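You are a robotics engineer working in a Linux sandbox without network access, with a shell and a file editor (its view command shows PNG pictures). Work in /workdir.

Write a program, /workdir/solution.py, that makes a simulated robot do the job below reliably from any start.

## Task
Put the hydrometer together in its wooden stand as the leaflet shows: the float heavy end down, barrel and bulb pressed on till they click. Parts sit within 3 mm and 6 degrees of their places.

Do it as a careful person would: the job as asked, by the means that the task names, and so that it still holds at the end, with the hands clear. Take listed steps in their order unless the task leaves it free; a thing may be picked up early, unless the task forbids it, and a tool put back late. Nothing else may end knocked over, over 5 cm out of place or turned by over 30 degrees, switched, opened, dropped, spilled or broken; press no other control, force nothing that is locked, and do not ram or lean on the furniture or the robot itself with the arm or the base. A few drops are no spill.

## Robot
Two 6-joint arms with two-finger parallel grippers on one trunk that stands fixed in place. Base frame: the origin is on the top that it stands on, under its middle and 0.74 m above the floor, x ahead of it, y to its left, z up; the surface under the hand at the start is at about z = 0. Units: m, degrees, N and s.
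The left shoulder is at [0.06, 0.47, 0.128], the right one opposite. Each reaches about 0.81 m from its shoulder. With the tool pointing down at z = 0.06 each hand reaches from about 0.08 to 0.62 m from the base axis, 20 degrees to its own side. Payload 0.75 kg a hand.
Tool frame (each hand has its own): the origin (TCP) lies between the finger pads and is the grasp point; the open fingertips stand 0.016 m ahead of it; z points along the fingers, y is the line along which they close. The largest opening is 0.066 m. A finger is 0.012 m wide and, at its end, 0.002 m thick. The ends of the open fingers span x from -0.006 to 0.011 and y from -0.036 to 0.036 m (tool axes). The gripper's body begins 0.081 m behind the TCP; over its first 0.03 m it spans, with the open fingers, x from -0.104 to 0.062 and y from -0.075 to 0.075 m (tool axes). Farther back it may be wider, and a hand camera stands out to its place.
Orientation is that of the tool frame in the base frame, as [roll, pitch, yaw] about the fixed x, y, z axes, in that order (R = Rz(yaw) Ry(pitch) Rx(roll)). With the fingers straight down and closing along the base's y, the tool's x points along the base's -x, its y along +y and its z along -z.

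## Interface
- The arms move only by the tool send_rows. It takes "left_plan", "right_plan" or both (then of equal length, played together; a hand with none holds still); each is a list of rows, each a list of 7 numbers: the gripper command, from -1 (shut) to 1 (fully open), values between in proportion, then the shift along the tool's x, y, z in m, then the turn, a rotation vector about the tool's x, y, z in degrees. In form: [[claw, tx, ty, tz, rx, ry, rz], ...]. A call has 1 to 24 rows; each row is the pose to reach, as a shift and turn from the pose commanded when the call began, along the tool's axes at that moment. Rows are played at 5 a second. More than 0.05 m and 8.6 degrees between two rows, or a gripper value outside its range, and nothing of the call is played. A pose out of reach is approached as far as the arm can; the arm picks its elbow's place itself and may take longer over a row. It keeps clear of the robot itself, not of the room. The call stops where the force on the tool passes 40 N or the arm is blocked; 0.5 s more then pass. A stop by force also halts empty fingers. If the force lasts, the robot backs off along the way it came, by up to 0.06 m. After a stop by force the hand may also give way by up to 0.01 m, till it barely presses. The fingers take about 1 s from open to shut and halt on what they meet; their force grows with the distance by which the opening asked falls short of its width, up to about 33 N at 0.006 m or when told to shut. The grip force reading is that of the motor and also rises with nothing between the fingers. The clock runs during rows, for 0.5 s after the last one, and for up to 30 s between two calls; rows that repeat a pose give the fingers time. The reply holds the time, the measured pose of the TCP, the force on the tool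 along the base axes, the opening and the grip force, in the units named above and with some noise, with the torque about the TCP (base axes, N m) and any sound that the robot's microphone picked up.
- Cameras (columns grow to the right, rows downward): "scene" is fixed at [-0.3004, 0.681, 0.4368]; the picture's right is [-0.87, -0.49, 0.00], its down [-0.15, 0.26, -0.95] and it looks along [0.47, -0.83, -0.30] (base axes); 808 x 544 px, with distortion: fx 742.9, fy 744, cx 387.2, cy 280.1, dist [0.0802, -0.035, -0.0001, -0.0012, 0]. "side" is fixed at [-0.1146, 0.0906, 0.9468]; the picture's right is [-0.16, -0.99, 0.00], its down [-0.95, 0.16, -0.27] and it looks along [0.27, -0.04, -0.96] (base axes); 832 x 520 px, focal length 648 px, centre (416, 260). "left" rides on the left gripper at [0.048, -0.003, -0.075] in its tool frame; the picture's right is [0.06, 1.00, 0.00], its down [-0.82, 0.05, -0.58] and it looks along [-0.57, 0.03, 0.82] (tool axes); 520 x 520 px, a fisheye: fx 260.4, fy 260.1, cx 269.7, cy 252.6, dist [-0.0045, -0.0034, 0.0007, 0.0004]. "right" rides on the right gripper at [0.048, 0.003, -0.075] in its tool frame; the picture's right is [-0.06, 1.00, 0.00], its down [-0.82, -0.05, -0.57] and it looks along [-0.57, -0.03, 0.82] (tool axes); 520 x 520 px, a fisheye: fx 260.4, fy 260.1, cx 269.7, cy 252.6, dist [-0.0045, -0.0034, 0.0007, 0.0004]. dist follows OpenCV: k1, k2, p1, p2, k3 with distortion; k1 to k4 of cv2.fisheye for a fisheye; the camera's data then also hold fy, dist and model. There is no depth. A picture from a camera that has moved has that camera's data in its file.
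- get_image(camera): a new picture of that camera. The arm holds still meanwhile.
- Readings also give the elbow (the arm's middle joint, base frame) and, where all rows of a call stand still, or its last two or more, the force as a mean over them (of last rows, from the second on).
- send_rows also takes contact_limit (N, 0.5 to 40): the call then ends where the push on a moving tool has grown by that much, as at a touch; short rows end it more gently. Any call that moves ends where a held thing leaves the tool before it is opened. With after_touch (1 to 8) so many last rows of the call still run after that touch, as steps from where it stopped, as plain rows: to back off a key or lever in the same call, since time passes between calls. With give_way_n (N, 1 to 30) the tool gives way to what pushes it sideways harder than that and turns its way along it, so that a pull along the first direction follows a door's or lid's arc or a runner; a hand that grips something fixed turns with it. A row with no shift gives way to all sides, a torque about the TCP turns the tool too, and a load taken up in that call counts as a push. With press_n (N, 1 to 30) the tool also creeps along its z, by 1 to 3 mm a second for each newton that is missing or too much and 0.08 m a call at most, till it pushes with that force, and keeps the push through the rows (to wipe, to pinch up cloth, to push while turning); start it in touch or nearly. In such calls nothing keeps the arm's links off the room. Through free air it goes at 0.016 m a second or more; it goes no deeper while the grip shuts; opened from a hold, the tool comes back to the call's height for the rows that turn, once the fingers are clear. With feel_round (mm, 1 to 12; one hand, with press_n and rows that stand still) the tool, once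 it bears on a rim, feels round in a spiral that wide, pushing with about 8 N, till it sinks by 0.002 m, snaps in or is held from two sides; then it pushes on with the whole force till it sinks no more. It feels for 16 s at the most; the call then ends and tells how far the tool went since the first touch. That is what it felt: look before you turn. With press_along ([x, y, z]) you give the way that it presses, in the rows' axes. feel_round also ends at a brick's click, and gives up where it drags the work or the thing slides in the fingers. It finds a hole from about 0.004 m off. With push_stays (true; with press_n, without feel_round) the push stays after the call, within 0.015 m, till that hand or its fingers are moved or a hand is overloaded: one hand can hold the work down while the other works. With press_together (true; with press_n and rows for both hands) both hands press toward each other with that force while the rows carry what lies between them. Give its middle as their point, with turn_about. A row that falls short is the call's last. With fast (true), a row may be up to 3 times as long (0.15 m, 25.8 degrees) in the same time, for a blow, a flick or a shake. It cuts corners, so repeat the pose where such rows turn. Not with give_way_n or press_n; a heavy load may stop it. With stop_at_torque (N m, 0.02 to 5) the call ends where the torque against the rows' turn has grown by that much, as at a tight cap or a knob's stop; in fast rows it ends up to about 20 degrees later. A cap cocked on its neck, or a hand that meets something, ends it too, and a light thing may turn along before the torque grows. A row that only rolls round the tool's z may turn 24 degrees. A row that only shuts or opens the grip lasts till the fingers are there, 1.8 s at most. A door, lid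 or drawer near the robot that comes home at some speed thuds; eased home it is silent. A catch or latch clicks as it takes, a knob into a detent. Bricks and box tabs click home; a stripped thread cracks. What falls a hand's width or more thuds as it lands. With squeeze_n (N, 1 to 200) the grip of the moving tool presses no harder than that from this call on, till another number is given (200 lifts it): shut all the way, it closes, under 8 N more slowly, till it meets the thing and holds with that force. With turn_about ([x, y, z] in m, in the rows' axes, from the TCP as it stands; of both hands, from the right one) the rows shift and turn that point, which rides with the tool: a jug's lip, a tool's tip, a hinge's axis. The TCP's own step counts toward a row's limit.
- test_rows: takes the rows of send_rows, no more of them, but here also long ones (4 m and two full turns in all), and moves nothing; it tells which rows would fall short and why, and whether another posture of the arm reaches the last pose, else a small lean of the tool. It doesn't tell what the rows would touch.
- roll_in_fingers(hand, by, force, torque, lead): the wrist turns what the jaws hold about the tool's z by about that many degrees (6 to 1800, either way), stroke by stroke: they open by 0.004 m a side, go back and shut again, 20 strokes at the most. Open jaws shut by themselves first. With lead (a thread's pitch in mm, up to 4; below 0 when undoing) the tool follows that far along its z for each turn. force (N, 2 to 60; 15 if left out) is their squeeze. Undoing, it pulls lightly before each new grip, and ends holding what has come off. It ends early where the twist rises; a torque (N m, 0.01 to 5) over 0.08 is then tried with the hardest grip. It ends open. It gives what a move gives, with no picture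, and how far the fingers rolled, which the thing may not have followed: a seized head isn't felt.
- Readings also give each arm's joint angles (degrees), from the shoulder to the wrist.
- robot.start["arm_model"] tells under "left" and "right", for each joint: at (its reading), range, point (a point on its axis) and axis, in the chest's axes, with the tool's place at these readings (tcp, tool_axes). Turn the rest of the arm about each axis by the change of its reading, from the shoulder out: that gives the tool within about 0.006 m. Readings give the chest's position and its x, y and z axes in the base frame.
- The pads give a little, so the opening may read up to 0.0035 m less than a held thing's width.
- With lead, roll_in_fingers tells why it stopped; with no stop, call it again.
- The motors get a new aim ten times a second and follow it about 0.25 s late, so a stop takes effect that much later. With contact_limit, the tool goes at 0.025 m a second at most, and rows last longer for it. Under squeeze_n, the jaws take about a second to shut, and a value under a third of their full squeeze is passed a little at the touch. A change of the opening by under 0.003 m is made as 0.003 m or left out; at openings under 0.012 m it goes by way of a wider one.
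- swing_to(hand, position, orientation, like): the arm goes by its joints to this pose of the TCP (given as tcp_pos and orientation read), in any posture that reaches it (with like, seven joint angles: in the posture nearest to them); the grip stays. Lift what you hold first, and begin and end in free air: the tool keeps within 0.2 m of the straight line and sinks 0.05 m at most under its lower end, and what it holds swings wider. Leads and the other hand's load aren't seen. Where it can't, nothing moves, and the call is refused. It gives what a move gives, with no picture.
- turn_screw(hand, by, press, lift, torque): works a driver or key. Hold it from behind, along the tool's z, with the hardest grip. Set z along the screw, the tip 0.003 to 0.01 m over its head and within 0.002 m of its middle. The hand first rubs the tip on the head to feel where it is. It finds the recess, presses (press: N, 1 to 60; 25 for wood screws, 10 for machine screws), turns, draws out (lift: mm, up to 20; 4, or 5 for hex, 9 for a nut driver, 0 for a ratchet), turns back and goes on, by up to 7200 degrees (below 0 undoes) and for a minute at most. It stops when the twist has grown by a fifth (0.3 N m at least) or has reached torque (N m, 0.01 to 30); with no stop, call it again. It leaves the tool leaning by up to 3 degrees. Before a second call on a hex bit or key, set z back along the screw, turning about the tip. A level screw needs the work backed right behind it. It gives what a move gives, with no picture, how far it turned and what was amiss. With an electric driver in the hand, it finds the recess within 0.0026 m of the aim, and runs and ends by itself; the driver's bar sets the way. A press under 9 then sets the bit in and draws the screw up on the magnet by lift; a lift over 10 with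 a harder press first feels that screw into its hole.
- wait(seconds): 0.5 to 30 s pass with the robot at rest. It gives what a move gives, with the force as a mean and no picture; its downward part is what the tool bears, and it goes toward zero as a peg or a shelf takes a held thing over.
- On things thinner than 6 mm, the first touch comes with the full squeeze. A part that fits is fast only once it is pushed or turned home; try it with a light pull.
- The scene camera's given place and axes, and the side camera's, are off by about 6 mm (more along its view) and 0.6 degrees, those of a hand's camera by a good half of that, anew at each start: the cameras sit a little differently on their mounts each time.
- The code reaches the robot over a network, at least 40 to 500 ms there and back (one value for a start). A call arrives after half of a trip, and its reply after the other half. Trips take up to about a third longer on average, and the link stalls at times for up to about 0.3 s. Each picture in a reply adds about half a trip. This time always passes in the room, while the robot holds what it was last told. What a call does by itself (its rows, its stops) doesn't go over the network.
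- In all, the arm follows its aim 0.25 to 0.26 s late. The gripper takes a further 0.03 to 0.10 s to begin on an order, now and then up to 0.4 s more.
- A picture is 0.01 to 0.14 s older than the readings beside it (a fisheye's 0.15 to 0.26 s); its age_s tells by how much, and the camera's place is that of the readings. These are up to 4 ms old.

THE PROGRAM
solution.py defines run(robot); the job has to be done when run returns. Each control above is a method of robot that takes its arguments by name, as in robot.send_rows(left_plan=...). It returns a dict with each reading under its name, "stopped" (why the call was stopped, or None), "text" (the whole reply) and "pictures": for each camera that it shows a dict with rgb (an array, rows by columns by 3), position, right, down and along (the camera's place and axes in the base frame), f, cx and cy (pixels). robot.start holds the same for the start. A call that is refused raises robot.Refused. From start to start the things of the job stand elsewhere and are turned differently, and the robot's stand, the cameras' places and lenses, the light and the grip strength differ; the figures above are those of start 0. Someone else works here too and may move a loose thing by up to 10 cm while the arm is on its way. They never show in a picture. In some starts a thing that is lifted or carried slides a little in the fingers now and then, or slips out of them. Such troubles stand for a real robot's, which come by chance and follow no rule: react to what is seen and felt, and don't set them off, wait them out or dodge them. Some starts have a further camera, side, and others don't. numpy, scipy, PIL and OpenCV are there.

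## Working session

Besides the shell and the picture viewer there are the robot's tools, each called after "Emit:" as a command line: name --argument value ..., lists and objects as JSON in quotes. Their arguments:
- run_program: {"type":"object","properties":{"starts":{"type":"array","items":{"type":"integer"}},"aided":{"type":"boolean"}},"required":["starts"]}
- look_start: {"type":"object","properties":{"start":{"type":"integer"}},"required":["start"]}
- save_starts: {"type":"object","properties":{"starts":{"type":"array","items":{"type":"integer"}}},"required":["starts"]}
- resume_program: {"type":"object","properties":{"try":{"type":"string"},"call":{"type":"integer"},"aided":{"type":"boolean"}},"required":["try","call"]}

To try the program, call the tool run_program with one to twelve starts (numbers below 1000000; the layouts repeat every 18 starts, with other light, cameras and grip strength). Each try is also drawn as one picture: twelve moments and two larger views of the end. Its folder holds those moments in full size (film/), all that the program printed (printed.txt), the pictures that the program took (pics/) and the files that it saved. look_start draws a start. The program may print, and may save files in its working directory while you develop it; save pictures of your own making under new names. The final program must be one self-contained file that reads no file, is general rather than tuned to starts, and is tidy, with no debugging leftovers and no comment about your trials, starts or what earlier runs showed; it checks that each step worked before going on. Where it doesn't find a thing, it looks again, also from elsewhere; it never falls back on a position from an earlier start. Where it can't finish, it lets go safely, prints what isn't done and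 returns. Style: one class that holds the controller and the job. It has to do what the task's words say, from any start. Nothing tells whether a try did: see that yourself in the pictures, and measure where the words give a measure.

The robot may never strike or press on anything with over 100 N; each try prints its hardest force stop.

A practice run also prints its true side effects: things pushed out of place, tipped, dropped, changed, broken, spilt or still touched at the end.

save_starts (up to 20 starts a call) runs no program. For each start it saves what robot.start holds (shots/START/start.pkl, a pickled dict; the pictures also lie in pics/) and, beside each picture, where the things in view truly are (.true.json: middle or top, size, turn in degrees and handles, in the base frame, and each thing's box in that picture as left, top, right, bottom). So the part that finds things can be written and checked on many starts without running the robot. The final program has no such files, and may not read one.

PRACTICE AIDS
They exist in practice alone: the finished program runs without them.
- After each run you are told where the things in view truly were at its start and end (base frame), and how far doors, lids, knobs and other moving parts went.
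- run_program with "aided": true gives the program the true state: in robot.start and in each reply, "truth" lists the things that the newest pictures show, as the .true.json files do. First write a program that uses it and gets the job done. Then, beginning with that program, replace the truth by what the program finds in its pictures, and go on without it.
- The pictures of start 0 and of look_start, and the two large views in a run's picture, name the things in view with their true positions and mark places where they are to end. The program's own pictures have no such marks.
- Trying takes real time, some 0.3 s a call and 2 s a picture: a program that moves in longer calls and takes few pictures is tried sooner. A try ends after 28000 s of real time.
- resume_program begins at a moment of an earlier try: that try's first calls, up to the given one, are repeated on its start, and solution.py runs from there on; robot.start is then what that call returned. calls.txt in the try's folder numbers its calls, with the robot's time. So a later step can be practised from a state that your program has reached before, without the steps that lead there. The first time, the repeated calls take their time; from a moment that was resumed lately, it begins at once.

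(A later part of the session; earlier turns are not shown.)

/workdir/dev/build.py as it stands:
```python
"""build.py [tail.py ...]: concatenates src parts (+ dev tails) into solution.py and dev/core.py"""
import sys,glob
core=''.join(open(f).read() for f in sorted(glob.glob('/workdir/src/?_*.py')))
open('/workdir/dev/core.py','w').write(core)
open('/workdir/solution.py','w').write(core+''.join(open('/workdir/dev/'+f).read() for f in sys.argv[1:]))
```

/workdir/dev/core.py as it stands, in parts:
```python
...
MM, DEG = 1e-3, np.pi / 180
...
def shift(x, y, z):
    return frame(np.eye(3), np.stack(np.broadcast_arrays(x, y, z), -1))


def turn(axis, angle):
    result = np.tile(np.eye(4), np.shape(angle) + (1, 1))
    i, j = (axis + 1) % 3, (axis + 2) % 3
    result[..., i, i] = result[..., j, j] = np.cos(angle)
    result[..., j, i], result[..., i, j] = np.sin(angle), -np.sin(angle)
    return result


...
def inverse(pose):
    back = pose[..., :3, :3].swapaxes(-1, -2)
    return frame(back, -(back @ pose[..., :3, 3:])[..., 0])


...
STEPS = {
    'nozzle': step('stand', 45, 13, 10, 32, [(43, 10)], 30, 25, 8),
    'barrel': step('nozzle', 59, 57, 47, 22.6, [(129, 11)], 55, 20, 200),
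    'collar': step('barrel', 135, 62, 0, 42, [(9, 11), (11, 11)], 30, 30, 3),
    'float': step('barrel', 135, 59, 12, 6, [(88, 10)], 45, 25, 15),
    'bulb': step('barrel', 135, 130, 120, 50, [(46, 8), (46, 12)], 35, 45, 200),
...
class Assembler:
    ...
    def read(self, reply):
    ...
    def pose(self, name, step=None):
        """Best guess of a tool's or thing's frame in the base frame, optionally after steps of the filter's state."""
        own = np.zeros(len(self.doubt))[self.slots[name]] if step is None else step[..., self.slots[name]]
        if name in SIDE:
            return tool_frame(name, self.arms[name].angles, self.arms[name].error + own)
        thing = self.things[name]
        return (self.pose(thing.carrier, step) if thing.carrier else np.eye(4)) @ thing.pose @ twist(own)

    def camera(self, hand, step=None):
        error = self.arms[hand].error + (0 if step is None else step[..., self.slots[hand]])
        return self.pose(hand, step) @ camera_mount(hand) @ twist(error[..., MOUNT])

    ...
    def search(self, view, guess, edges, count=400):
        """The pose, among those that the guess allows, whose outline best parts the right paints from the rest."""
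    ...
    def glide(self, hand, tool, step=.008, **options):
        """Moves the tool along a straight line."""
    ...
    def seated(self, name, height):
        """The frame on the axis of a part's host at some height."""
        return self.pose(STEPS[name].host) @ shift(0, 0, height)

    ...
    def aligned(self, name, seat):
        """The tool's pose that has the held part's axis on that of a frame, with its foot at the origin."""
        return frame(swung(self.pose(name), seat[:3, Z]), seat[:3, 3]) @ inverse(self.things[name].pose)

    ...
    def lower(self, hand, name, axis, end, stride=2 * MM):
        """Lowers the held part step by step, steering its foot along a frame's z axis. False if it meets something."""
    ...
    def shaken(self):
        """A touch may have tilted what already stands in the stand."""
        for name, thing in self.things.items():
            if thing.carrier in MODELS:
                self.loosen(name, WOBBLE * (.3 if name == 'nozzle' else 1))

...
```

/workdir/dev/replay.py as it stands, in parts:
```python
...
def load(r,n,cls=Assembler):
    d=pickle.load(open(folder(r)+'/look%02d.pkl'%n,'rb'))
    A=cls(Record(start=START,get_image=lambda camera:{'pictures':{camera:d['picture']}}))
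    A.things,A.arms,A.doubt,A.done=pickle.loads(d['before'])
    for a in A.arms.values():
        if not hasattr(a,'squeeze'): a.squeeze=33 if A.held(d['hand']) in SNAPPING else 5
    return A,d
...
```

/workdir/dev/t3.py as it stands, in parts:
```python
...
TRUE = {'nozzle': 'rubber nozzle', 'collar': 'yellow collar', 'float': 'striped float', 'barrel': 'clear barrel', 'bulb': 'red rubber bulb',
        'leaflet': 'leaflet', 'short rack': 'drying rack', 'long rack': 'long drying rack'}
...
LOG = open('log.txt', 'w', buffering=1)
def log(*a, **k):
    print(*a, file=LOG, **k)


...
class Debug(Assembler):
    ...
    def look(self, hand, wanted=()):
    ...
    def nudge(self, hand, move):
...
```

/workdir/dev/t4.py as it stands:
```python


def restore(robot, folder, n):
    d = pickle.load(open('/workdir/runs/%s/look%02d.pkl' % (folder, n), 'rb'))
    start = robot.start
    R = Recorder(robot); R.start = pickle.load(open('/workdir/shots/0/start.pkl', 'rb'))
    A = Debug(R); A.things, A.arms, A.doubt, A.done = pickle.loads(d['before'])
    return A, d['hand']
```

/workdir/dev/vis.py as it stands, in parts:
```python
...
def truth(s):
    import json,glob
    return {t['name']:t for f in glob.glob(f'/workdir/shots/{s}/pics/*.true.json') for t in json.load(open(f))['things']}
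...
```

Emit:
run_program --starts '[127,128,129,130,131,132,133,134,136,137,138,139]' --aided true

```text
start 127: the program ran to its end; ended at 213 s after 116 calls; force stops 0; side effects: none; picture: runs/023_start127/film.png
truly, at the start (base frame, m): rubber nozzle middle [0.25, -0.071, 0.03], turned -109.0 degrees; yellow collar middle [0.152, -0.044, 0.013], turned 2.0 degrees; striped float middle [0.16, -0.135, 0.056], turned -90.0 degrees; clear barrel middle [0.186, 0.289, 0.076], turned -88.0 degrees; red rubber bulb middle [0.042, -0.167, 0.023], turned -165.0 degrees; leaflet middle [0.468, -0.068, 0.133], turned -87.0 degrees; long drying rack middle [0.16, -0.22, 0.02], turned -90.0 degrees; drying rack middle [0.187, 0.244, 0.025], turned -88.0 degrees
truly, at the end (base frame, m): rubber nozzle middle [0.179, 0.019, 0.04], turned -66.0 degrees; yellow collar middle [0.152, -0.044, 0.013], turned 2.0 degrees; striped float middle [0.16, -0.135, 0.056], turned -90.0 degrees; clear barrel middle [0.179, 0.02, 0.125], turned -87.0 degrees; red rubber bulb middle [0.042, -0.167, 0.023], turned -165.0 degrees; drying rack middle [0.186, 0.244, 0.025], turned -88.0 degrees; long drying rack middle [0.16, -0.22, 0.02], turned -90.0 degrees; leaflet middle [0.468, -0.068, 0.133], turned -87.0 degrees
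Trying again: the left arm cannot reach that far
Trying again: the left arm cannot reach that far
Trying again: the left arm cannot reach that far
Trying again: the left arm cannot reach that far
Trying again: the left arm cannot reach that far
Trying again: the left arm cannot reach that far
Trying again: the left arm cannot reach that far
Trying again: the left arm cannot reach that far
Trying again: the left arm cannot reach that far
Trying again: the left arm cannot reach that far
Giving up: the barrel could not be put in
Not in place: barrel, collar, float, bulb

start 128: the program ran to its end; ended at 483 s after 286 calls; force stops 0; side effects: none; picture: runs/023_start128/film.png
truly, at the start (base frame, m): rubber nozzle middle [0.217, 0.019, 0.03], turned 17.0 degrees; yellow collar middle [0.115, 0.038, 0.015], turned -49.0 degrees; striped float middle [0.119, 0.158, 0.056], turned 122.0 degrees; clear barrel middle [0.037, -0.259, 0.076], turned 101.0 degrees; red rubber bulb middle [0.273, 0.152, 0.023], turned 13.0 degrees; long drying rack middle [0.075, 0.231, 0.02], turned 122.0 degrees; drying rack middle [0.028, -0.215, 0.025], turned 101.0 degrees
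truly, at the end (base frame, m): rubber nozzle middle [0.12, -0.02, 0.04], turned 9.0 degrees; yellow collar middle [0.12, -0.019, 0.064], turned -79.0 degrees; striped float middle [0.121, -0.021, 0.117], turned 114.0 degrees; clear barrel middle [0.12, -0.02, 0.125], turned 11.0 degrees; red rubber bulb middle [0.12, -0.02, 0.213], turned 73.0 degrees; long drying rack middle [0.075, 0.231, 0.02], turned 122.0 degrees
The hydrometer is assembled.

start 129: the program ran to its end; ended at 588 s after 325 calls; force stops 0; side effects: none; picture: runs/023_start129/film.png
truly, at the start (base frame, m): rubber nozzle middle [0.251, -0.324, 0.03], turned -127.0 degrees; yellow collar middle [0.219, 0.345, 0.013], turned -135.0 degrees; striped float middle [0.169, 0.139, 0.056], turned 70.0 degrees; clear barrel middle [0.189, -0.225, 0.076], turned 121.0 degrees; red rubber bulb middle [0.041, 0.13, 0.023], turned 11.0 degrees; long drying rack middle [0.198, 0.219, 0.02], turned 70.0 degrees; drying rack middle [0.166, -0.186, 0.025], turned 121.0 degrees
truly, at the end (base frame, m): rubber nozzle middle [0.12, -0.02, 0.04], turned -126.0 degrees; yellow collar middle [0.12, -0.021, 0.064], turned -15.0 degrees; striped float middle [0.121, -0.022, 0.117], turned 85.0 degrees; clear barrel middle [0.12, -0.02, 0.125], turned 83.0 degrees; red rubber bulb middle [0.12, -0.02, 0.213], turned 61.0 degrees; long drying rack middle [0.198, 0.219, 0.02], turned 70.0 degrees; drying rack middle [0.166, -0.187, 0.025], turned 121.0 degrees
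Trying again: the collar is not seen in its place
The hydrometer is assembled.

start 130: the program ran to its end; ended at 182 s after 118 calls; force stops 0; side effects: none; picture: runs/023_start130/film.png
truly, at the start (base frame, m): rubber nozzle middle [0.152, 0.068, 0.038], turned -90.0 degrees; yellow collar middle [0.093, -0.289, 0.007], turned -43.0 degrees; striped float middle [0.232, -0.132, 0.056], turned -96.0 degrees; clear barrel middle [0.13, 0.236, 0.076], turned -107.0 degrees; red rubber bulb middle [0.045, -0.118, 0.023], turned 155.0 degrees; leaflet middle [0.485, 0.054, 0.133], turned -90.0 degrees; long drying rack middle [0.223, -0.217, 0.02], turned -96.0 degrees; drying rack middle [0.117, 0.193, 0.025], turned -107.0 degrees
truly, at the end (base frame, m): rubber nozzle middle [0.18, 0.02, 0.04], turned -94.0 degrees; yellow collar middle [0.093, -0.289, 0.007], turned -43.0 degrees; striped float middle [0.232, -0.132, 0.056], turned -96.0 degrees; clear barrel middle [0.18, 0.02, 0.125], turned -107.0 degrees; red rubber bulb middle [0.045, -0.118, 0.023], turned 155.0 degrees; long drying rack middle [0.223, -0.217, 0.02], turned -96.0 degrees; drying rack middle [0.117, 0.193, 0.025], turned -107.0 degrees
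Trying again: the left arm cannot reach that far
Trying again: the left arm cannot reach that far
Trying again: the left arm cannot reach that far
Trying again: the left arm cannot reach that far
Trying again: the left arm cannot reach that far
Trying again: the left arm cannot reach that far
Trying again: the left arm cannot reach that far
Trying again: the left arm cannot reach that far
Trying again: the left arm cannot reach that far
Trying again: the left arm cannot reach that far
Giving up: the barrel could not be put in
Not in place: barrel, collar, float, bulb

start 131: the program ran to its end; ended at 1374 s after 1322 calls; force stops 0; side effects: none; picture: runs/023_start131/film.png
truly, at the start (base frame, m): rubber nozzle middle [0.098, 0.117, 0.03], turned 85.0 degrees; yellow collar middle [0.067, -0.188, 0.007], turned 35.0 degrees; striped float middle [0.187, -0.188, 0.056], turned -62.0 degrees; clear barrel middle [0.041, 0.287, 0.076], turned -60.0 degrees; red rubber bulb middle [0.318, -0.125, 0.023], turned 136.0 degrees; leaflet middle [0.489, -0.06, 0.133], turned -83.0 degrees; long drying rack middle [0.227, -0.263, 0.02], turned -62.0 degrees; drying rack middle [0.063, 0.248, 0.025], turned -60.0 degrees
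truly, at the end (base frame, m): rubber nozzle middle [0.179, 0.021, 0.04], turned 135.0 degrees; yellow collar middle [0.179, 0.021, 0.064], turned -14.0 degrees; striped float middle [0.178, 0.02, 0.117], turned -86.0 degrees; clear barrel middle [0.179, 0.021, 0.125], turned 44.0 degrees; red rubber bulb middle [0.179, 0.021, 0.213], turned -121.0 degrees; long drying rack middle [0.227, -0.264, 0.02], turned -61.0 degrees; drying rack middle [0.063, 0.248, 0.025], turned -60.0 degrees
Trying again: the bulb does not go in
Trying again: the bulb does not go in
Trying again: the bulb does not go in
Trying again: the bulb does not go in
Trying again: the bulb does not go in
Trying again: the bulb does not go in
Trying again: the bulb does not go in
Trying again: the bulb does not go in
Trying again: the bulb does not go in
The hydrometer is assembled.

start 132: the program ran to its end; ended at 180 s after 120 calls; force stops 0; side effects: none; picture: runs/023_start132/film.png
truly, at the start (base frame, m): rubber nozzle middle [0.221, 0.086, 0.03], turned 79.0 degrees; yellow collar middle [0.035, -0.123, 0.007], turned 165.0 degrees; striped float middle [0.172, -0.224, 0.056], turned -75.0 degrees; clear barrel middle [0.085, 0.261, 0.076], turned -90.0 degrees; red rubber bulb middle [0.062, -0.234, 0.023], turned 111.0 degrees; long drying rack middle [0.194, -0.306, 0.02], turned -75.0 degrees; leaflet middle [0.426, -0.051, 0.133], turned -100.0 degrees
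truly, at the end (base frame, m): rubber nozzle middle [0.13, -0.031, 0.04], turned 78.0 degrees; yellow collar middle [0.035, -0.123, 0.007], turned 165.0 degrees; striped float middle [0.172, -0.224, 0.056], turned -75.0 degrees; clear barrel middle [0.129, -0.03, 0.125], turned -71.0 degrees; red rubber bulb middle [0.062, -0.234, 0.023], turned 111.0 degrees; long drying rack middle [0.194, -0.306, 0.02], turned -75.0 degrees; drying rack middle [0.084, 0.216, 0.025], turned -90.0 degrees; leaflet middle [0.426, -0.051, 0.133], turned -100.0 degrees
Trying again: the left arm cannot reach that far
Trying again: the left arm cannot reach that far
Trying again: the left arm cannot reach that far
Trying again: the left arm cannot reach that far
Trying again: the left arm cannot reach that far
Trying again: the left arm cannot reach that far
Trying again: the left arm cannot reach that far
Trying again: the left arm cannot reach that far
Trying again: the left arm cannot reach that far
Trying again: the left arm cannot reach that far
Giving up: the barrel could not be put in
Not in place: barrel, collar, float, bulb

start 133: the program ran to its end; ended at 766 s after 677 calls; force stops 0; side effects: none; picture: runs/023_start133/film.png
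truly, at the start (base frame, m): rubber nozzle middle [0.217, 0.096, 0.03], turned 165.0 degrees; yellow collar middle [0.173, -0.067, 0.011], turned -23.0 degrees; striped float middle [0.054, 0.103, 0.056], turned 100.0 degrees; clear barrel middle [0.07, -0.275, 0.076], turned 108.0 degrees; red rubber bulb middle [0.222, 0.307, 0.023], turned 58.0 degrees; drying rack middle [0.056, -0.232, 0.025], turned 108.0 degrees; long drying rack middle [0.038, 0.186, 0.02], turned 100.0 degrees
truly, at the end (base frame, m): rubber nozzle middle [0.119, -0.02, 0.04], turned 170.0 degrees; yellow collar middle [0.119, -0.02, 0.064], turned -31.0 degrees; striped float middle [0.12, -0.018, 0.117], turned 107.0 degrees; clear barrel middle [0.12, -0.02, 0.125], turned 49.0 degrees; red rubber bulb middle [0.12, -0.02, 0.213], turned 38.0 degrees; drying rack middle [0.056, -0.232, 0.025], turned 108.0 degrees
Trying again: the bulb does not go in
Trying again: the bulb does not go in
The hydrometer is assembled.

start 134: the program ran to its end; ended at 69 s after 31 calls; force stops 0; side effects: none; picture: runs/023_start134/film.png
truly, at the start (base frame, m): rubber nozzle middle [0.203, -0.013, 0.03], turned -77.0 degrees; yellow collar middle [0.284, 0.174, 0.007], turned -35.0 degrees; striped float middle [0.14, 0.135, 0.056], turned 90.0 degrees; clear barrel middle [0.013, -0.252, 0.076], turned 70.0 degrees; red rubber bulb middle [0.028, 0.249, 0.023], turned -54.0 degrees; long drying rack middle [0.14, 0.22, 0.02], turned 90.0 degrees; drying rack middle [0.028, -0.21, 0.025], turned 70.0 degrees
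truly, at the end (base frame, m): rubber nozzle middle [0.203, -0.013, 0.03], turned -77.0 degrees; yellow collar middle [0.284, 0.174, 0.007], turned -35.0 degrees; striped float middle [0.14, 0.135, 0.056], turned 90.0 degrees; clear barrel middle [0.013, -0.252, 0.076], turned 70.0 degrees; red rubber bulb middle [0.028, 0.249, 0.023], turned -54.0 degrees; long drying rack middle [0.14, 0.22, 0.02], turned 90.0 degrees
Giving up: no camera can be brought there
Not in place: nozzle, barrel, collar, float, bulb

start 136: the program ran to its end; ended at 197 s after 115 calls; force stops 0; side effects: none; picture: runs/023_start136/film.png
truly, at the start (base frame, m): rubber nozzle middle [0.054, 0.311, 0.03], turned 105.0 degrees; yellow collar middle [0.242, -0.167, 0.007], turned -96.0 degrees; striped float middle [0.16, -0.135, 0.056], turned -90.0 degrees; clear barrel middle [0.089, 0.207, 0.076], turned -98.0 degrees; red rubber bulb middle [0.037, -0.125, 0.023], turned -17.0 degrees; leaflet middle [0.403, 0.046, 0.133], turned -96.0 degrees; long drying rack middle [0.16, -0.22, 0.02], turned -90.0 degrees; drying rack middle [0.083, 0.163, 0.025], turned -98.0 degrees
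truly, at the end (base frame, m): rubber nozzle middle [0.054, 0.311, 0.03], turned 105.0 degrees; yellow collar middle [0.242, -0.167, 0.007], turned -96.0 degrees; striped float middle [0.16, -0.135, 0.056], turned -90.0 degrees; clear barrel middle [0.089, 0.207, 0.076], turned -98.0 degrees; red rubber bulb middle [0.037, -0.125, 0.023], turned -17.0 degrees; long drying rack middle [0.16, -0.22, 0.02], turned -90.0 degrees; leaflet middle [0.403, 0.046, 0.133], turned -96.0 degrees
Trying again: the left arm was held up
Trying again: the left arm was held up
Trying again: the left arm was held up
Trying again: the left arm was held up
Trying again: the left arm was held up
Trying again: the left arm was held up
Trying again: the left arm was held up
Trying again: the left arm was held up
Trying again: the left arm was held up
Trying again: the left arm was held up
Giving up: the nozzle could not be put in
Not in place: nozzle, barrel, collar, float, bulb

start 137: the program ran to its end; ended at 865 s after 740 calls; force stops 0; side effects: none; picture: runs/023_start137/film.png
truly, at the start (base frame, m): rubber nozzle middle [0.098, 0.093, 0.03], turned 42.0 degrees; yellow collar middle [0.262, -0.138, 0.007], turned -43.0 degrees; striped float middle [0.16, -0.135, 0.056], turned -90.0 degrees; clear barrel middle [0.117, 0.313, 0.076], turned -72.0 degrees; red rubber bulb middle [0.032, -0.191, 0.023], turned -67.0 degrees; leaflet middle [0.458, -0.068, 0.133], turned -98.0 degrees; long drying rack middle [0.16, -0.22, 0.02], turned -90.0 degrees; drying rack middle [0.132, 0.27, 0.025], turned -72.0 degrees
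truly, at the end (base frame, m): rubber nozzle middle [0.181, 0.021, 0.04], turned 114.0 degrees; yellow collar middle [0.18, 0.021, 0.064], turned -38.0 degrees; striped float middle [0.181, 0.02, 0.117], turned -115.0 degrees; clear barrel middle [0.181, 0.021, 0.125], turned 25.0 degrees; red rubber bulb middle [0.181, 0.021, 0.213], turned -99.0 degrees; drying rack middle [0.131, 0.271, 0.025], turned -72.0 degrees; long drying rack middle [0.16, -0.221, 0.02], turned -90.0 degrees; leaflet middle [0.458, -0.068, 0.133], turned -98.0 degrees
Trying again: the bulb does not go in
Trying again: the bulb does not go in
Trying again: the bulb does not go in
Trying again: the bulb does not go in
The hydrometer is assembled.

start 138: the program ran to its end; ended at 575 s after 357 calls; force stops 0; side effects: none; picture: runs/023_start138/film.png
truly, at the start (base frame, m): rubber nozzle middle [0.037, 0.312, 0.03], turned 84.0 degrees; yellow collar middle [0.189, -0.043, 0.015], turned 82.0 degrees; striped float middle [0.137, -0.16, 0.056], turned -121.0 degrees; clear barrel middle [0.278, 0.293, 0.076], turned -86.0 degrees; red rubber bulb middle [0.278, -0.17, 0.023], turned 3.0 degrees; drying rack middle [0.282, 0.248, 0.025], turned -86.0 degrees; leaflet middle [0.476, 0.082, 0.133], turned -100.0 degrees; long drying rack middle [0.094, -0.233, 0.02], turned -121.0 degrees
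truly, at the end (base frame, m): rubber nozzle middle [0.18, 0.019, 0.04], turned -171.0 degrees; yellow collar middle [0.179, 0.02, 0.064], turned 47.0 degrees; striped float middle [0.178, 0.019, 0.117], turned -144.0 degrees; clear barrel middle [0.18, 0.019, 0.125], turned -43.0 degrees; red rubber bulb middle [0.18, 0.02, 0.213], turned -92.0 degrees; drying rack middle [0.282, 0.248, 0.025], turned -86.0 degrees; long drying rack middle [0.094, -0.233, 0.02], turned -121.0 degrees; leaflet middle [0.476, 0.082, 0.133], turned -100.0 degrees
Trying again: there is no free way for the left arm
Trying again: there is no free way for the left arm
Trying again: there is no free way for the left arm
Trying again: there is no free way for the left arm
The hydrometer is assembled.

start 139: the program ran to its end; ended at 742 s after 619 calls; force stops 0; side effects: none; picture: runs/023_start139/film.png
truly, at the start (base frame, m): rubber nozzle middle [0.205, 0.164, 0.03], turned -171.0 degrees; yellow collar middle [0.264, -0.206, 0.013], turned -37.0 degrees; striped float middle [0.218, -0.151, 0.056], turned -90.0 degrees; clear barrel middle [0.062, 0.277, 0.076], turned -58.0 degrees; red rubber bulb middle [0.115, -0.174, 0.023], turned -126.0 degrees; leaflet middle [0.444, 0.143, 0.133], turned -107.0 degrees; long drying rack middle [0.218, -0.236, 0.02], turned -90.0 degrees; drying rack middle [0.086, 0.239, 0.025], turned -58.0 degrees
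truly, at the end (base frame, m): rubber nozzle middle [0.18, 0.02, 0.04], turned -154.0 degrees; yellow collar middle [0.179, 0.02, 0.064], turned -82.0 degrees; striped float middle [0.181, 0.021, 0.117], turned -123.0 degrees; clear barrel middle [0.18, 0.02, 0.125], turned 39.0 degrees; red rubber bulb middle [0.18, 0.02, 0.213], turned -95.0 degrees; long drying rack middle [0.218, -0.235, 0.02], turned -90.0 degrees; leaflet middle [0.444, 0.143, 0.133], turned -107.0 degrees; drying rack middle [0.086, 0.24, 0.025], turned -58.0 degrees
Trying again: the bulb does not go in
Trying again: the bulb does not go in
The hydrometer is assembled.
```

```bash
cd /workdir; cat > dev/pecks.py <<'EOF'
"""pecks.py RUN.. : offsets (outward frame) at which each peck met the rim or went in"""
import sys,glob,re,numpy as np
name=sys.argv[1]; allp=[]
for d in sorted(sum([glob.glob('/workdir/runs/%03d_*'%int(r)) for r in sys.argv[2:]],[])):
    L=open(d+'/log.txt').read().split('\n'); pecks=[]; cur=[]; lean=None; errs=[]
    for l in L:
        m=re.search(r'grip %s .* (left|right) c\S+ lean (\d+)'%name,l)
        if m: lean=m.group(1)[0]+m.group(2)
        m=re.search(r'\. foot %s \[(.*)\] F (\S+)'%name,l)
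        if m: cur.append([float(x) for x in m.group(1).split()]+[float(m.group(2))]); continue
        if '!!' in l: continue
        if cur: pecks.append(np.array(cur)); cur=[]
    out=[]
    for p in pecks:
        if p[:,2].min()>1.2: continue
        ok=p[:,2].min()<(-4 if name!='barrel' else -1.9); i=np.argmax(p[:,2]<p[:,2].min()+.5) if not ok else np.argmax(p[:,2]<-.5)
        out.append('%s(%.1f %.1f|%.1f)'%('OK' if ok else '',*p[i,:3])); allp.append((ok,*p[i,:3],d[-3:]))
    if out: print(d[-12:],lean,len(out),' '.join(out[-14:]))
import pickle; pickle.dump(allp,open('/workdir/v/pecks.pkl','wb'))
EOF
python dev/pecks.py bulb 23; python dev/pecks.py barrel 23; grep -h "lean \[" runs/023_*/log.txt; grep -h END runs/023_*/log.txt | cut -c1-60
```

```text
023_start128 l65 2 (0.2 -0.5|0.4) OK(0.5 0.8|-1.0)
023_start129 l120 2 (-0.3 -0.9|0.9) OK(-0.2 -0.2|-1.4)
023_start131 r80 42 (1.3 1.0|-1.0) (-0.2 -0.2|-1.1) (1.7 1.0|-1.4) (-0.1 2.2|-0.8) (-1.2 0.8|-0.6) (0.2 0.8|-2.0) (1.6 -0.4|-3.0) (-0.2 1.1|-2.7) (3.2 1.5|0.7) (-0.4 -0.1|-0.5) (1.8 0.7|-1.2) (-0.7 0.5|-1.9) (-0.2 0.4|-2.2) OK(-1.6 0.2|-2.1)
023_start133 l45 25 (0.3 -0.3|-0.2) (-1.0 -0.9|-0.0) (-0.1 -0.1|-0.3) (-0.2 0.3|0.0) (-0.4 -0.6|-0.2) (1.2 -0.1|-0.5) (-0.8 -0.7|-0.8) (-0.9 -0.4|-1.0) (1.0 -0.2|-0.8) (-1.8 0.2|-1.1) (-0.7 1.3|-0.7) (-0.7 0.1|-0.9) (-0.0 -0.0|-1.4) OK(-1.8 1.1|-0.8)
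023_start137 r100 21 (3.5 -1.8|-1.6) (0.7 0.4|-1.3) (2.3 0.1|-1.5) (1.2 -0.5|-1.3) (1.9 0.3|-1.6) (-0.1 -1.2|-1.4) (-0.2 -0.4|-1.1) (-0.2 -0.8|-1.2) (1.0 -0.4|-1.4) (2.1 -1.0|-1.5) (0.7 -0.4|-1.0) (-0.1 0.3|-1.1) (0.3 -1.8|-1.2) OK(1.3 -0.3|-2.1)
023_start138 r60 4 (-0.0 -0.8|0.9) (1.7 1.2|-0.2) (0.4 1.2|0.5) OK(-0.2 0.3|-1.5)
023_start139 r50 20 (-0.1 -1.5|-0.2) (1.6 0.1|-0.0) (0.1 -0.2|-0.4) (-0.0 0.0|-0.4) (1.3 -2.6|-0.8) (-0.2 -0.3|0.1) (-0.4 -0.2|-0.5) (1.4 0.4|-0.5) (1.5 0.7|-0.4) (-1.3 0.4|-0.2) (1.5 0.9|-0.6) (-0.6 -0.8|-0.7) (1.4 -1.1|-0.6) OK(-1.0 -0.9|-3.3)
023_start127 l20 1 OK(-0.3 0.0|-1.2)
023_start128 r40 1 OK(1.1 1.0|-0.8)
023_start129 r25 1 OK(-0.2 0.3|-2.4)
023_start130 l20 1 OK(-0.9 0.1|-1.6)
023_start131 l50 1 OK(0.1 0.5|-0.8)
023_start132 l35 1 OK(-0.8 0.5|-0.9)
023_start133 r35 1 OK(0.0 0.9|-1.1)
023_start137 l30 1 OK(0.8 -0.6|-0.9)
023_start138 l20 2 (1.7 2.0|-0.7) OK(0.5 0.0|-0.7)
023_start139 l40 1 OK(-0.4 -0.9|-1.5)
  lean [ 0.2 -0.2  0. ] [120. -20.  40.] [120. -20. 213.]
  lean [0.3 0.1 0. ] [120. -20.  40.] [120. -20. 213.]
  lean [-0.4  0.9  0. ] [179.  21.  40.] [179.  21. 213.]
  lean [-0.4  0.6  0. ] [119. -20.  40.] [120. -20. 213.]
  lean [0.2 0.6 0. ] [181.  21.  40.] [181.  21. 213.]
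  lean [-0.1 -0.7  0. ] [180.  19.  40.] [180.  20. 213.]
  lean [-0.6  0.6  0. ] [180.  20.  40.] [180.  20. 213.]
END calls 116 time 213.2 looks 23 cpu 18 ['nozzle']
END calls 286 time 482.9 looks 55 cpu 33 ['nozzle', 'barrel'
END calls 325 time 588.1 looks 65 cpu 39 ['nozzle', 'barrel'
END calls 118 time 182.3 looks 23 cpu 17 ['nozzle']
END calls 1322 time 1374.0 looks 200 cpu 74 ['nozzle', 'barr
END calls 120 time 180.3 looks 24 cpu 18 ['nozzle']
END calls 677 time 765.7 looks 106 cpu 53 ['nozzle', 'barrel
END calls 31 time 68.8 looks 10 cpu 9 []
END calls 115 time 197.1 looks 27 cpu 19 []
END calls 740 time 865.1 looks 121 cpu 51 ['nozzle', 'barrel
END calls 357 time 575.1 looks 63 cpu 41 ['nozzle', 'barrel'
END calls 619 time 742.2 looks 97 cpu 51 ['nozzle', 'barrel'
```

```bash
cd /workdir && grep -A45 "enter right bulb" runs/023_start131/log.txt | head -70 | cut -c1-150
```

```text
  > enter right bulb c264 t366
    L53 c266 r bul+0.87/0 err [ 0.5 -1.   1.2] tilt 0.7/2.0 htilt 0.4/0.0
    L54 c273 r bar+0.96/1 bul+0.86/0 err [0.3 0.5 1.6] tilt 0.8/2.0 htilt 0.5/0.0
    . foot bulb [-0.8 -1.3  2.9] F 3.3
    . foot bulb [ 0.1 -0.3  0.4] F 2.9
    . foot bulb [ 0.4 -0.5 -0.3] F 4.3
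    . foot bulb [-0.3  0.1 -0.3] F 5.1
    . foot bulb [-0.3  0.6 -0.3] F 6.0
    . foot bulb [-0.4  0.4 -0.2] F 7.3
    L55 c281 r bul+0.86/0 err [0.4 0.5 1.4] tilt 0.4/1.0 htilt 0.5/0.0
    L56 c287 r bul+0.86/0 err [ 0.3 -0.1  1.6] tilt 0.7/2.0 htilt 0.5/0.0
    L57 c295 r bul+0.85/0 err [0.1 0.1 1.5] tilt 0.4/1.0 htilt 0.5/0.0
    L58 c301 r bul+0.87/0 err [-0.   0.4  1.2] tilt 1.1/2.0 htilt 0.5/0.0
    L59 c312 r bar+0.92/1 bul+0.86/0 err [0.1 1.  0.6] tilt 1.3/2.0 htilt 1.0/0.0
    . foot bulb [-0.   0.9  0.7] F 3.9
    . foot bulb [ 0.5  0.2 -1.7] F 3.6
    . foot bulb [-0.6  0.1 -1.7] F 4.9
    . foot bulb [-0.8  0.3 -1.7] F 4.5
    . foot bulb [-0.5  0.3 -1.8] F 6.5
    . foot bulb [-0.7  0.2 -1.9] F 7.4
    L60 c320 r bul+0.87/0 err [-0.4  1.5  0.2] tilt 0.8/2.0 htilt 1.0/0.0
    L61 c326 r bul+0.86/0 err [-0.3  1.9  0.6] tilt 1.0/2.0 htilt 1.0/0.0
    L62 c333 r bul+0.86/0 err [0.1 1.5 0.4] tilt 0.7/2.0 htilt 1.0/0.0
    . foot bulb [2.7 1.1 2.1] F 2.2
    L63 c342 r bar+0.96/0 flo-0.16/0 bul+0.86/0 err [0.3 0.8 0.4] tilt 1.1/2.0 htilt 0.7/0.0
    . foot bulb [ 2.5  1.5 -1.3] F 1.5
    . foot bulb [ 1.1  0.6 -1.3] F 3.5
    . foot bulb [-0.  -0.1 -1.2] F 3.9
    . foot bulb [ 0.4 -0.6 -1.4] F 5.2
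    L64 c348 r bul+0.86/0 err [-0.4  1.9  0.5] tilt 1.1/2.0 htilt 0.7/0.0
    L65 c353 r bul+0.87/0 err [-0.4  1.1  0.8] tilt 1.0/2.0 htilt 0.7/0.0
    TROUBLE the bulb does not go in c358
> recover  c358 t453
> insert right bulb c360 t455
  L66 c362 r bul+0.85/0 err [0.1 1.3 0.8] tilt 1.1/2.0 htilt 0.7/0.0
  > enter right bulb c362 t456
    L67 c364 r bul+0.86/0 err [0.  1.8 0.9] tilt 0.7/2.0 htilt 0.7/0.0
    L68 c370 r bar+0.89/0 bul+0.85/0 err [0.5 1.1 0.5] tilt 0.6/2.0 htilt 1.1/0.0
    . foot bulb [ 0.2 -1.2  0.5] F 1.8
    . foot bulb [-0.4 -0.5 -1.4] F 2.1
    . foot bulb [-0.2 -0.6 -1.7] F 3.8
    . foot bulb [-0.3  0.3 -1.8] F 4.4
    . foot bulb [-0.7  0.7 -1.7] F 5.4
    . foot bulb [-0.3  1.6 -2.1] F 7.8
    L69 c378 r bul+0.87/0 err [ 1.1  2.2 -0.1] tilt 1.1/2.0 htilt 1.1/0.0
    L70 c384 r bul+0.87/0 err [0.4 1.7 0.1] tilt 1.1/2.0 htilt 1.1/0.0
    L71 c392 r bul+0.87/0 err [0.5 1.9 0.3] tilt 1.3/2.0 htilt 1.1/0.0
    . foot bulb [-1.6  0.3  2.3] F 2.8
    L72 c402 r bar+0.92/0 bul+0.86/0 err [ 0.6  1.2 -0.2] tilt 1.6/3.0 htilt 0.9/0.0
    . foot bulb [-1.4 -0.5  0.4] F 3.1
    . foot bulb [-0.6 -0.9 -1.2] F 3.6
    . foot bulb [-1.1 -0.7 -1.2] F 3.4
    . foot bulb [-1.4  0.1 -1.3] F 5.1
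    . foot bulb [-1.4  0.4 -1.4] F 7.0
    . foot bulb [-1.9  0.4 -1.3] F 8.5
    L73 c410 r bul+0.87/0 err [0.2 1.2 0.6] tilt 0.9/2.0 htilt 0.9/0.0
    L74 c415 r bul+0.86/0 err [1.3 1.5 0.5] tilt 1.0/2.0 htilt 0.9/0.0
    L75 c421 r bar+0.94/0 bul+0.87/0 err [0.3 0.7 1. ] tilt 0.9/2.0 htilt 0.2/0.0
    . foot bulb [0.9 3.1 0.1] F 1.7
    . foot bulb [-0.4  2.  -0.6] F 2.4
    . foot bulb [-1.3 -0.4 -0.6] F 1.7
    . foot bulb [-1.  -0.6 -0.4] F 4.5
    . foot bulb [-0.4 -1.1 -0.5] F 5.7
    L76 c428 r bul+0.86/0 err [-0.3  1.3  1.1] tilt 0.5/1.0 htilt 0.2/0.0
    L77 c437 r bul+0.86/0 err [-0.6  0.6  1.2] tilt 0.1/1.0 htilt 0.2/0.0
    L78 c446 r bar+0.89/1 bul+0.86/0 err [-0.4  0.4  2.1] tilt 0.5/1.0 htilt 0.7/0.0
    . foot bulb [2.5 1.8 0.9] F 1.4
    . foot bulb [2.1 2.3 0.5] F 2.2
    . foot bulb [1.2 0.6 0.2] F 3.6
    . foot bulb [0.9 0.4 0.2] F 4.8
```

```bash
cd /workdir && for s in 139 133 131; do grep -A1 -m1 "insert .* bulb" runs/023_start$s/log.txt | cut -c1-120; done
cat > dev/t5.py <<'EOF'


def run(robot):
    import json; cfg = json.load(open('/workdir/dev/cfg.json'))
    A, hand = restore(robot, *cfg['from']); R = A.robot; name = 'bulb'; arm = A.arms[hand]; task = STEPS[name]

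    def show(tag, axis):
        P = inverse(axis) @ A.pose(name)
        log('   ', tag, P[:3, 3] / MM, 'tilt', np.degrees(P[:2, Z]), 'F', arm.force)
    try:
        A.look(hand)
        for th, d0, e in cfg['trials']:
            log('TRIAL', th, d0, e)
            def frame_now():
                seat = A.seated(name, task.entry); out = (inverse(seat) @ A.camera(hand))[:2, 3]
                return seat @ turn(Z, np.arctan2(out[1], out[0]))
            axis = frame_now(); tip = turn(Y, -th * DEG)
            A.glide(hand, A.aligned(name, axis @ shift(-6 * MM, e * MM, 20 * MM) @ tip)); A.look(hand); axis = frame_now()
            A.glide(hand, A.aligned(name, axis @ shift(-6 * MM, e * MM, 11 * MM) @ tip)); show('down', axis)
            A.lower(hand, name, axis @ shift(-(5 + d0) * MM, e * MM, 0), 6 * MM); show('ready', axis)
            A.look(hand); axis = frame_now(); show('ready', axis)
            free = arm.force[Z]
            for i in range(12):
                foot = A.foot(name, axis); z = foot[Z] - 1.5 * MM
                goal = np.array([-max(d0 * MM + z, -2.5 * MM), e * MM * (z > -1.5 * MM), z])
                A.nudge(hand, axis[:3, :3] @ np.clip(goal - foot, -3 * MM, 3 * MM)); show('step', axis)
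                if arm.force[Z] > 6.5 or A.foot(name, axis)[Z] < -4 * MM: break
            for share in (.66, .33, 0):
                foot = A.foot(name, axis)
                A.glide(hand, A.aligned(name, axis @ shift(foot[X] * share, foot[Y] * share, foot[Z] - 2.5 * MM) @ turn(Y, -th * DEG * share))); show('up', axis)
            A.lower(hand, name, axis, -6 * MM); show('end', axis)
            log('RESULT', th, d0, e, 'IN' if A.foot(name, axis)[Z] < -4.5 * MM else 'miss')
            if 'snap' in A.heard: break
            A.shaken(); A.look(hand)
            A.glide(hand, A.aligned(name, A.seated(name, task.entry + 16 * MM)), .003); A.shaken(); A.look(hand)
            log('   truth', R.truth[TRUE['barrel']]['centre'], R.truth[TRUE['float']]['centre'])
    except Exception:
        traceback.print_exc(file=LOG)
EOF
python dev/build.py t3.py t4.py t5.py
```

```text
> insert right bulb c242 t346
  L48 c246 r sr+ bar+0.84/0 flo+0.63/1 bul+0.74/0 err [0.6 0.5 0.5] tilt 0.5/1.0 htilt 0.3/0.0
> insert left bulb c219 t306
  L47 c222 l sr+ bar+0.90/0 flo+0.59/0 bul+0.70/1 err [-0.4 -0.5  0.6] tilt 1.1/2.0 htilt 1.3/1.0
> insert right bulb c261 t359
  L52 c264 r bul+0.85/0 err [-0.3 -0.5  0.8] tilt 0.5/2.0 htilt 0.4/0.0
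```

```bash
cd /workdir; ls; wc -l src/*.py; cat dev/t5.py
```

```text
dev
pics
runs
shots
solution.py
src
start0
v
  163 src/a_geometry.py
  167 src/b_shapes.py
  175 src/c_vision.py
  552 src/d_class.py
  388 src/e_job.py
    4 src/f_run.py
 1449 total


def run(robot):
    import json; cfg = json.load(open('/workdir/dev/cfg.json'))
    A, hand = restore(robot, *cfg['from']); R = A.robot; name = 'bulb'; arm = A.arms[hand]; task = STEPS[name]

    def show(tag, axis):
        P = inverse(axis) @ A.pose(name)
        log('   ', tag, P[:3, 3] / MM, 'tilt', np.degrees(P[:2, Z]), 'F', arm.force)
    try:
        A.look(hand)
        for th, d0, e in cfg['trials']:
            log('TRIAL', th, d0, e)
            def frame_now():
                seat = A.seated(name, task.entry); out = (inverse(seat) @ A.camera(hand))[:2, 3]
                return seat @ turn(Z, np.arctan2(out[1], out[0]))
            axis = frame_now(); tip = turn(Y, -th * DEG)
            A.glide(hand, A.aligned(name, axis @ shift(-6 * MM, e * MM, 20 * MM) @ tip)); A.look(hand); axis = frame_now()
            A.glide(hand, A.aligned(name, axis @ shift(-6 * MM, e * MM, 11 * MM) @ tip)); show('down', axis)
            A.lower(hand, name, axis @ shift(-(5 + d0) * MM, e * MM, 0), 6 * MM); show('ready', axis)
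            A.look(hand); axis = frame_now(); show('ready', axis)
            free = arm.force[Z]
            for i in range(12):
                foot = A.foot(name, axis); z = foot[Z] - 1.5 * MM
                goal = np.array([-max(d0 * MM + z, -2.5 * MM), e * MM * (z > -1.5 * MM), z])
                A.nudge(hand, axis[:3, :3] @ np.clip(goal - foot, -3 * MM, 3 * MM)); show('step', axis)
                if arm.force[Z] > 6.5 or A.foot(name, axis)[Z] < -4 * MM: break
            for share in (.66, .33, 0):
                foot = A.foot(name, axis)
                A.glide(hand, A.aligned(name, axis @ shift(foot[X] * share, foot[Y] * share, foot[Z] - 2.5 * MM) @ turn(Y, -th * DEG * share))); show('up', axis)
            A.lower(hand, name, axis, -6 * MM); show('end', axis)
            log('RESULT', th, d0, e, 'IN' if A.foot(name, axis)[Z] < -4.5 * MM else 'miss')
            if 'snap' in A.heard: break
            A.shaken(); A.look(hand)
            A.glide(hand, A.aligned(name, A.seated(name, task.entry + 16 * MM)), .003); A.shaken(); A.look(hand)
            log('   truth', R.truth[TRUE['barrel']]['centre'], R.truth[TRUE['float']]['centre'])
    except Exception:
        traceback.print_exc(file=LOG)
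```

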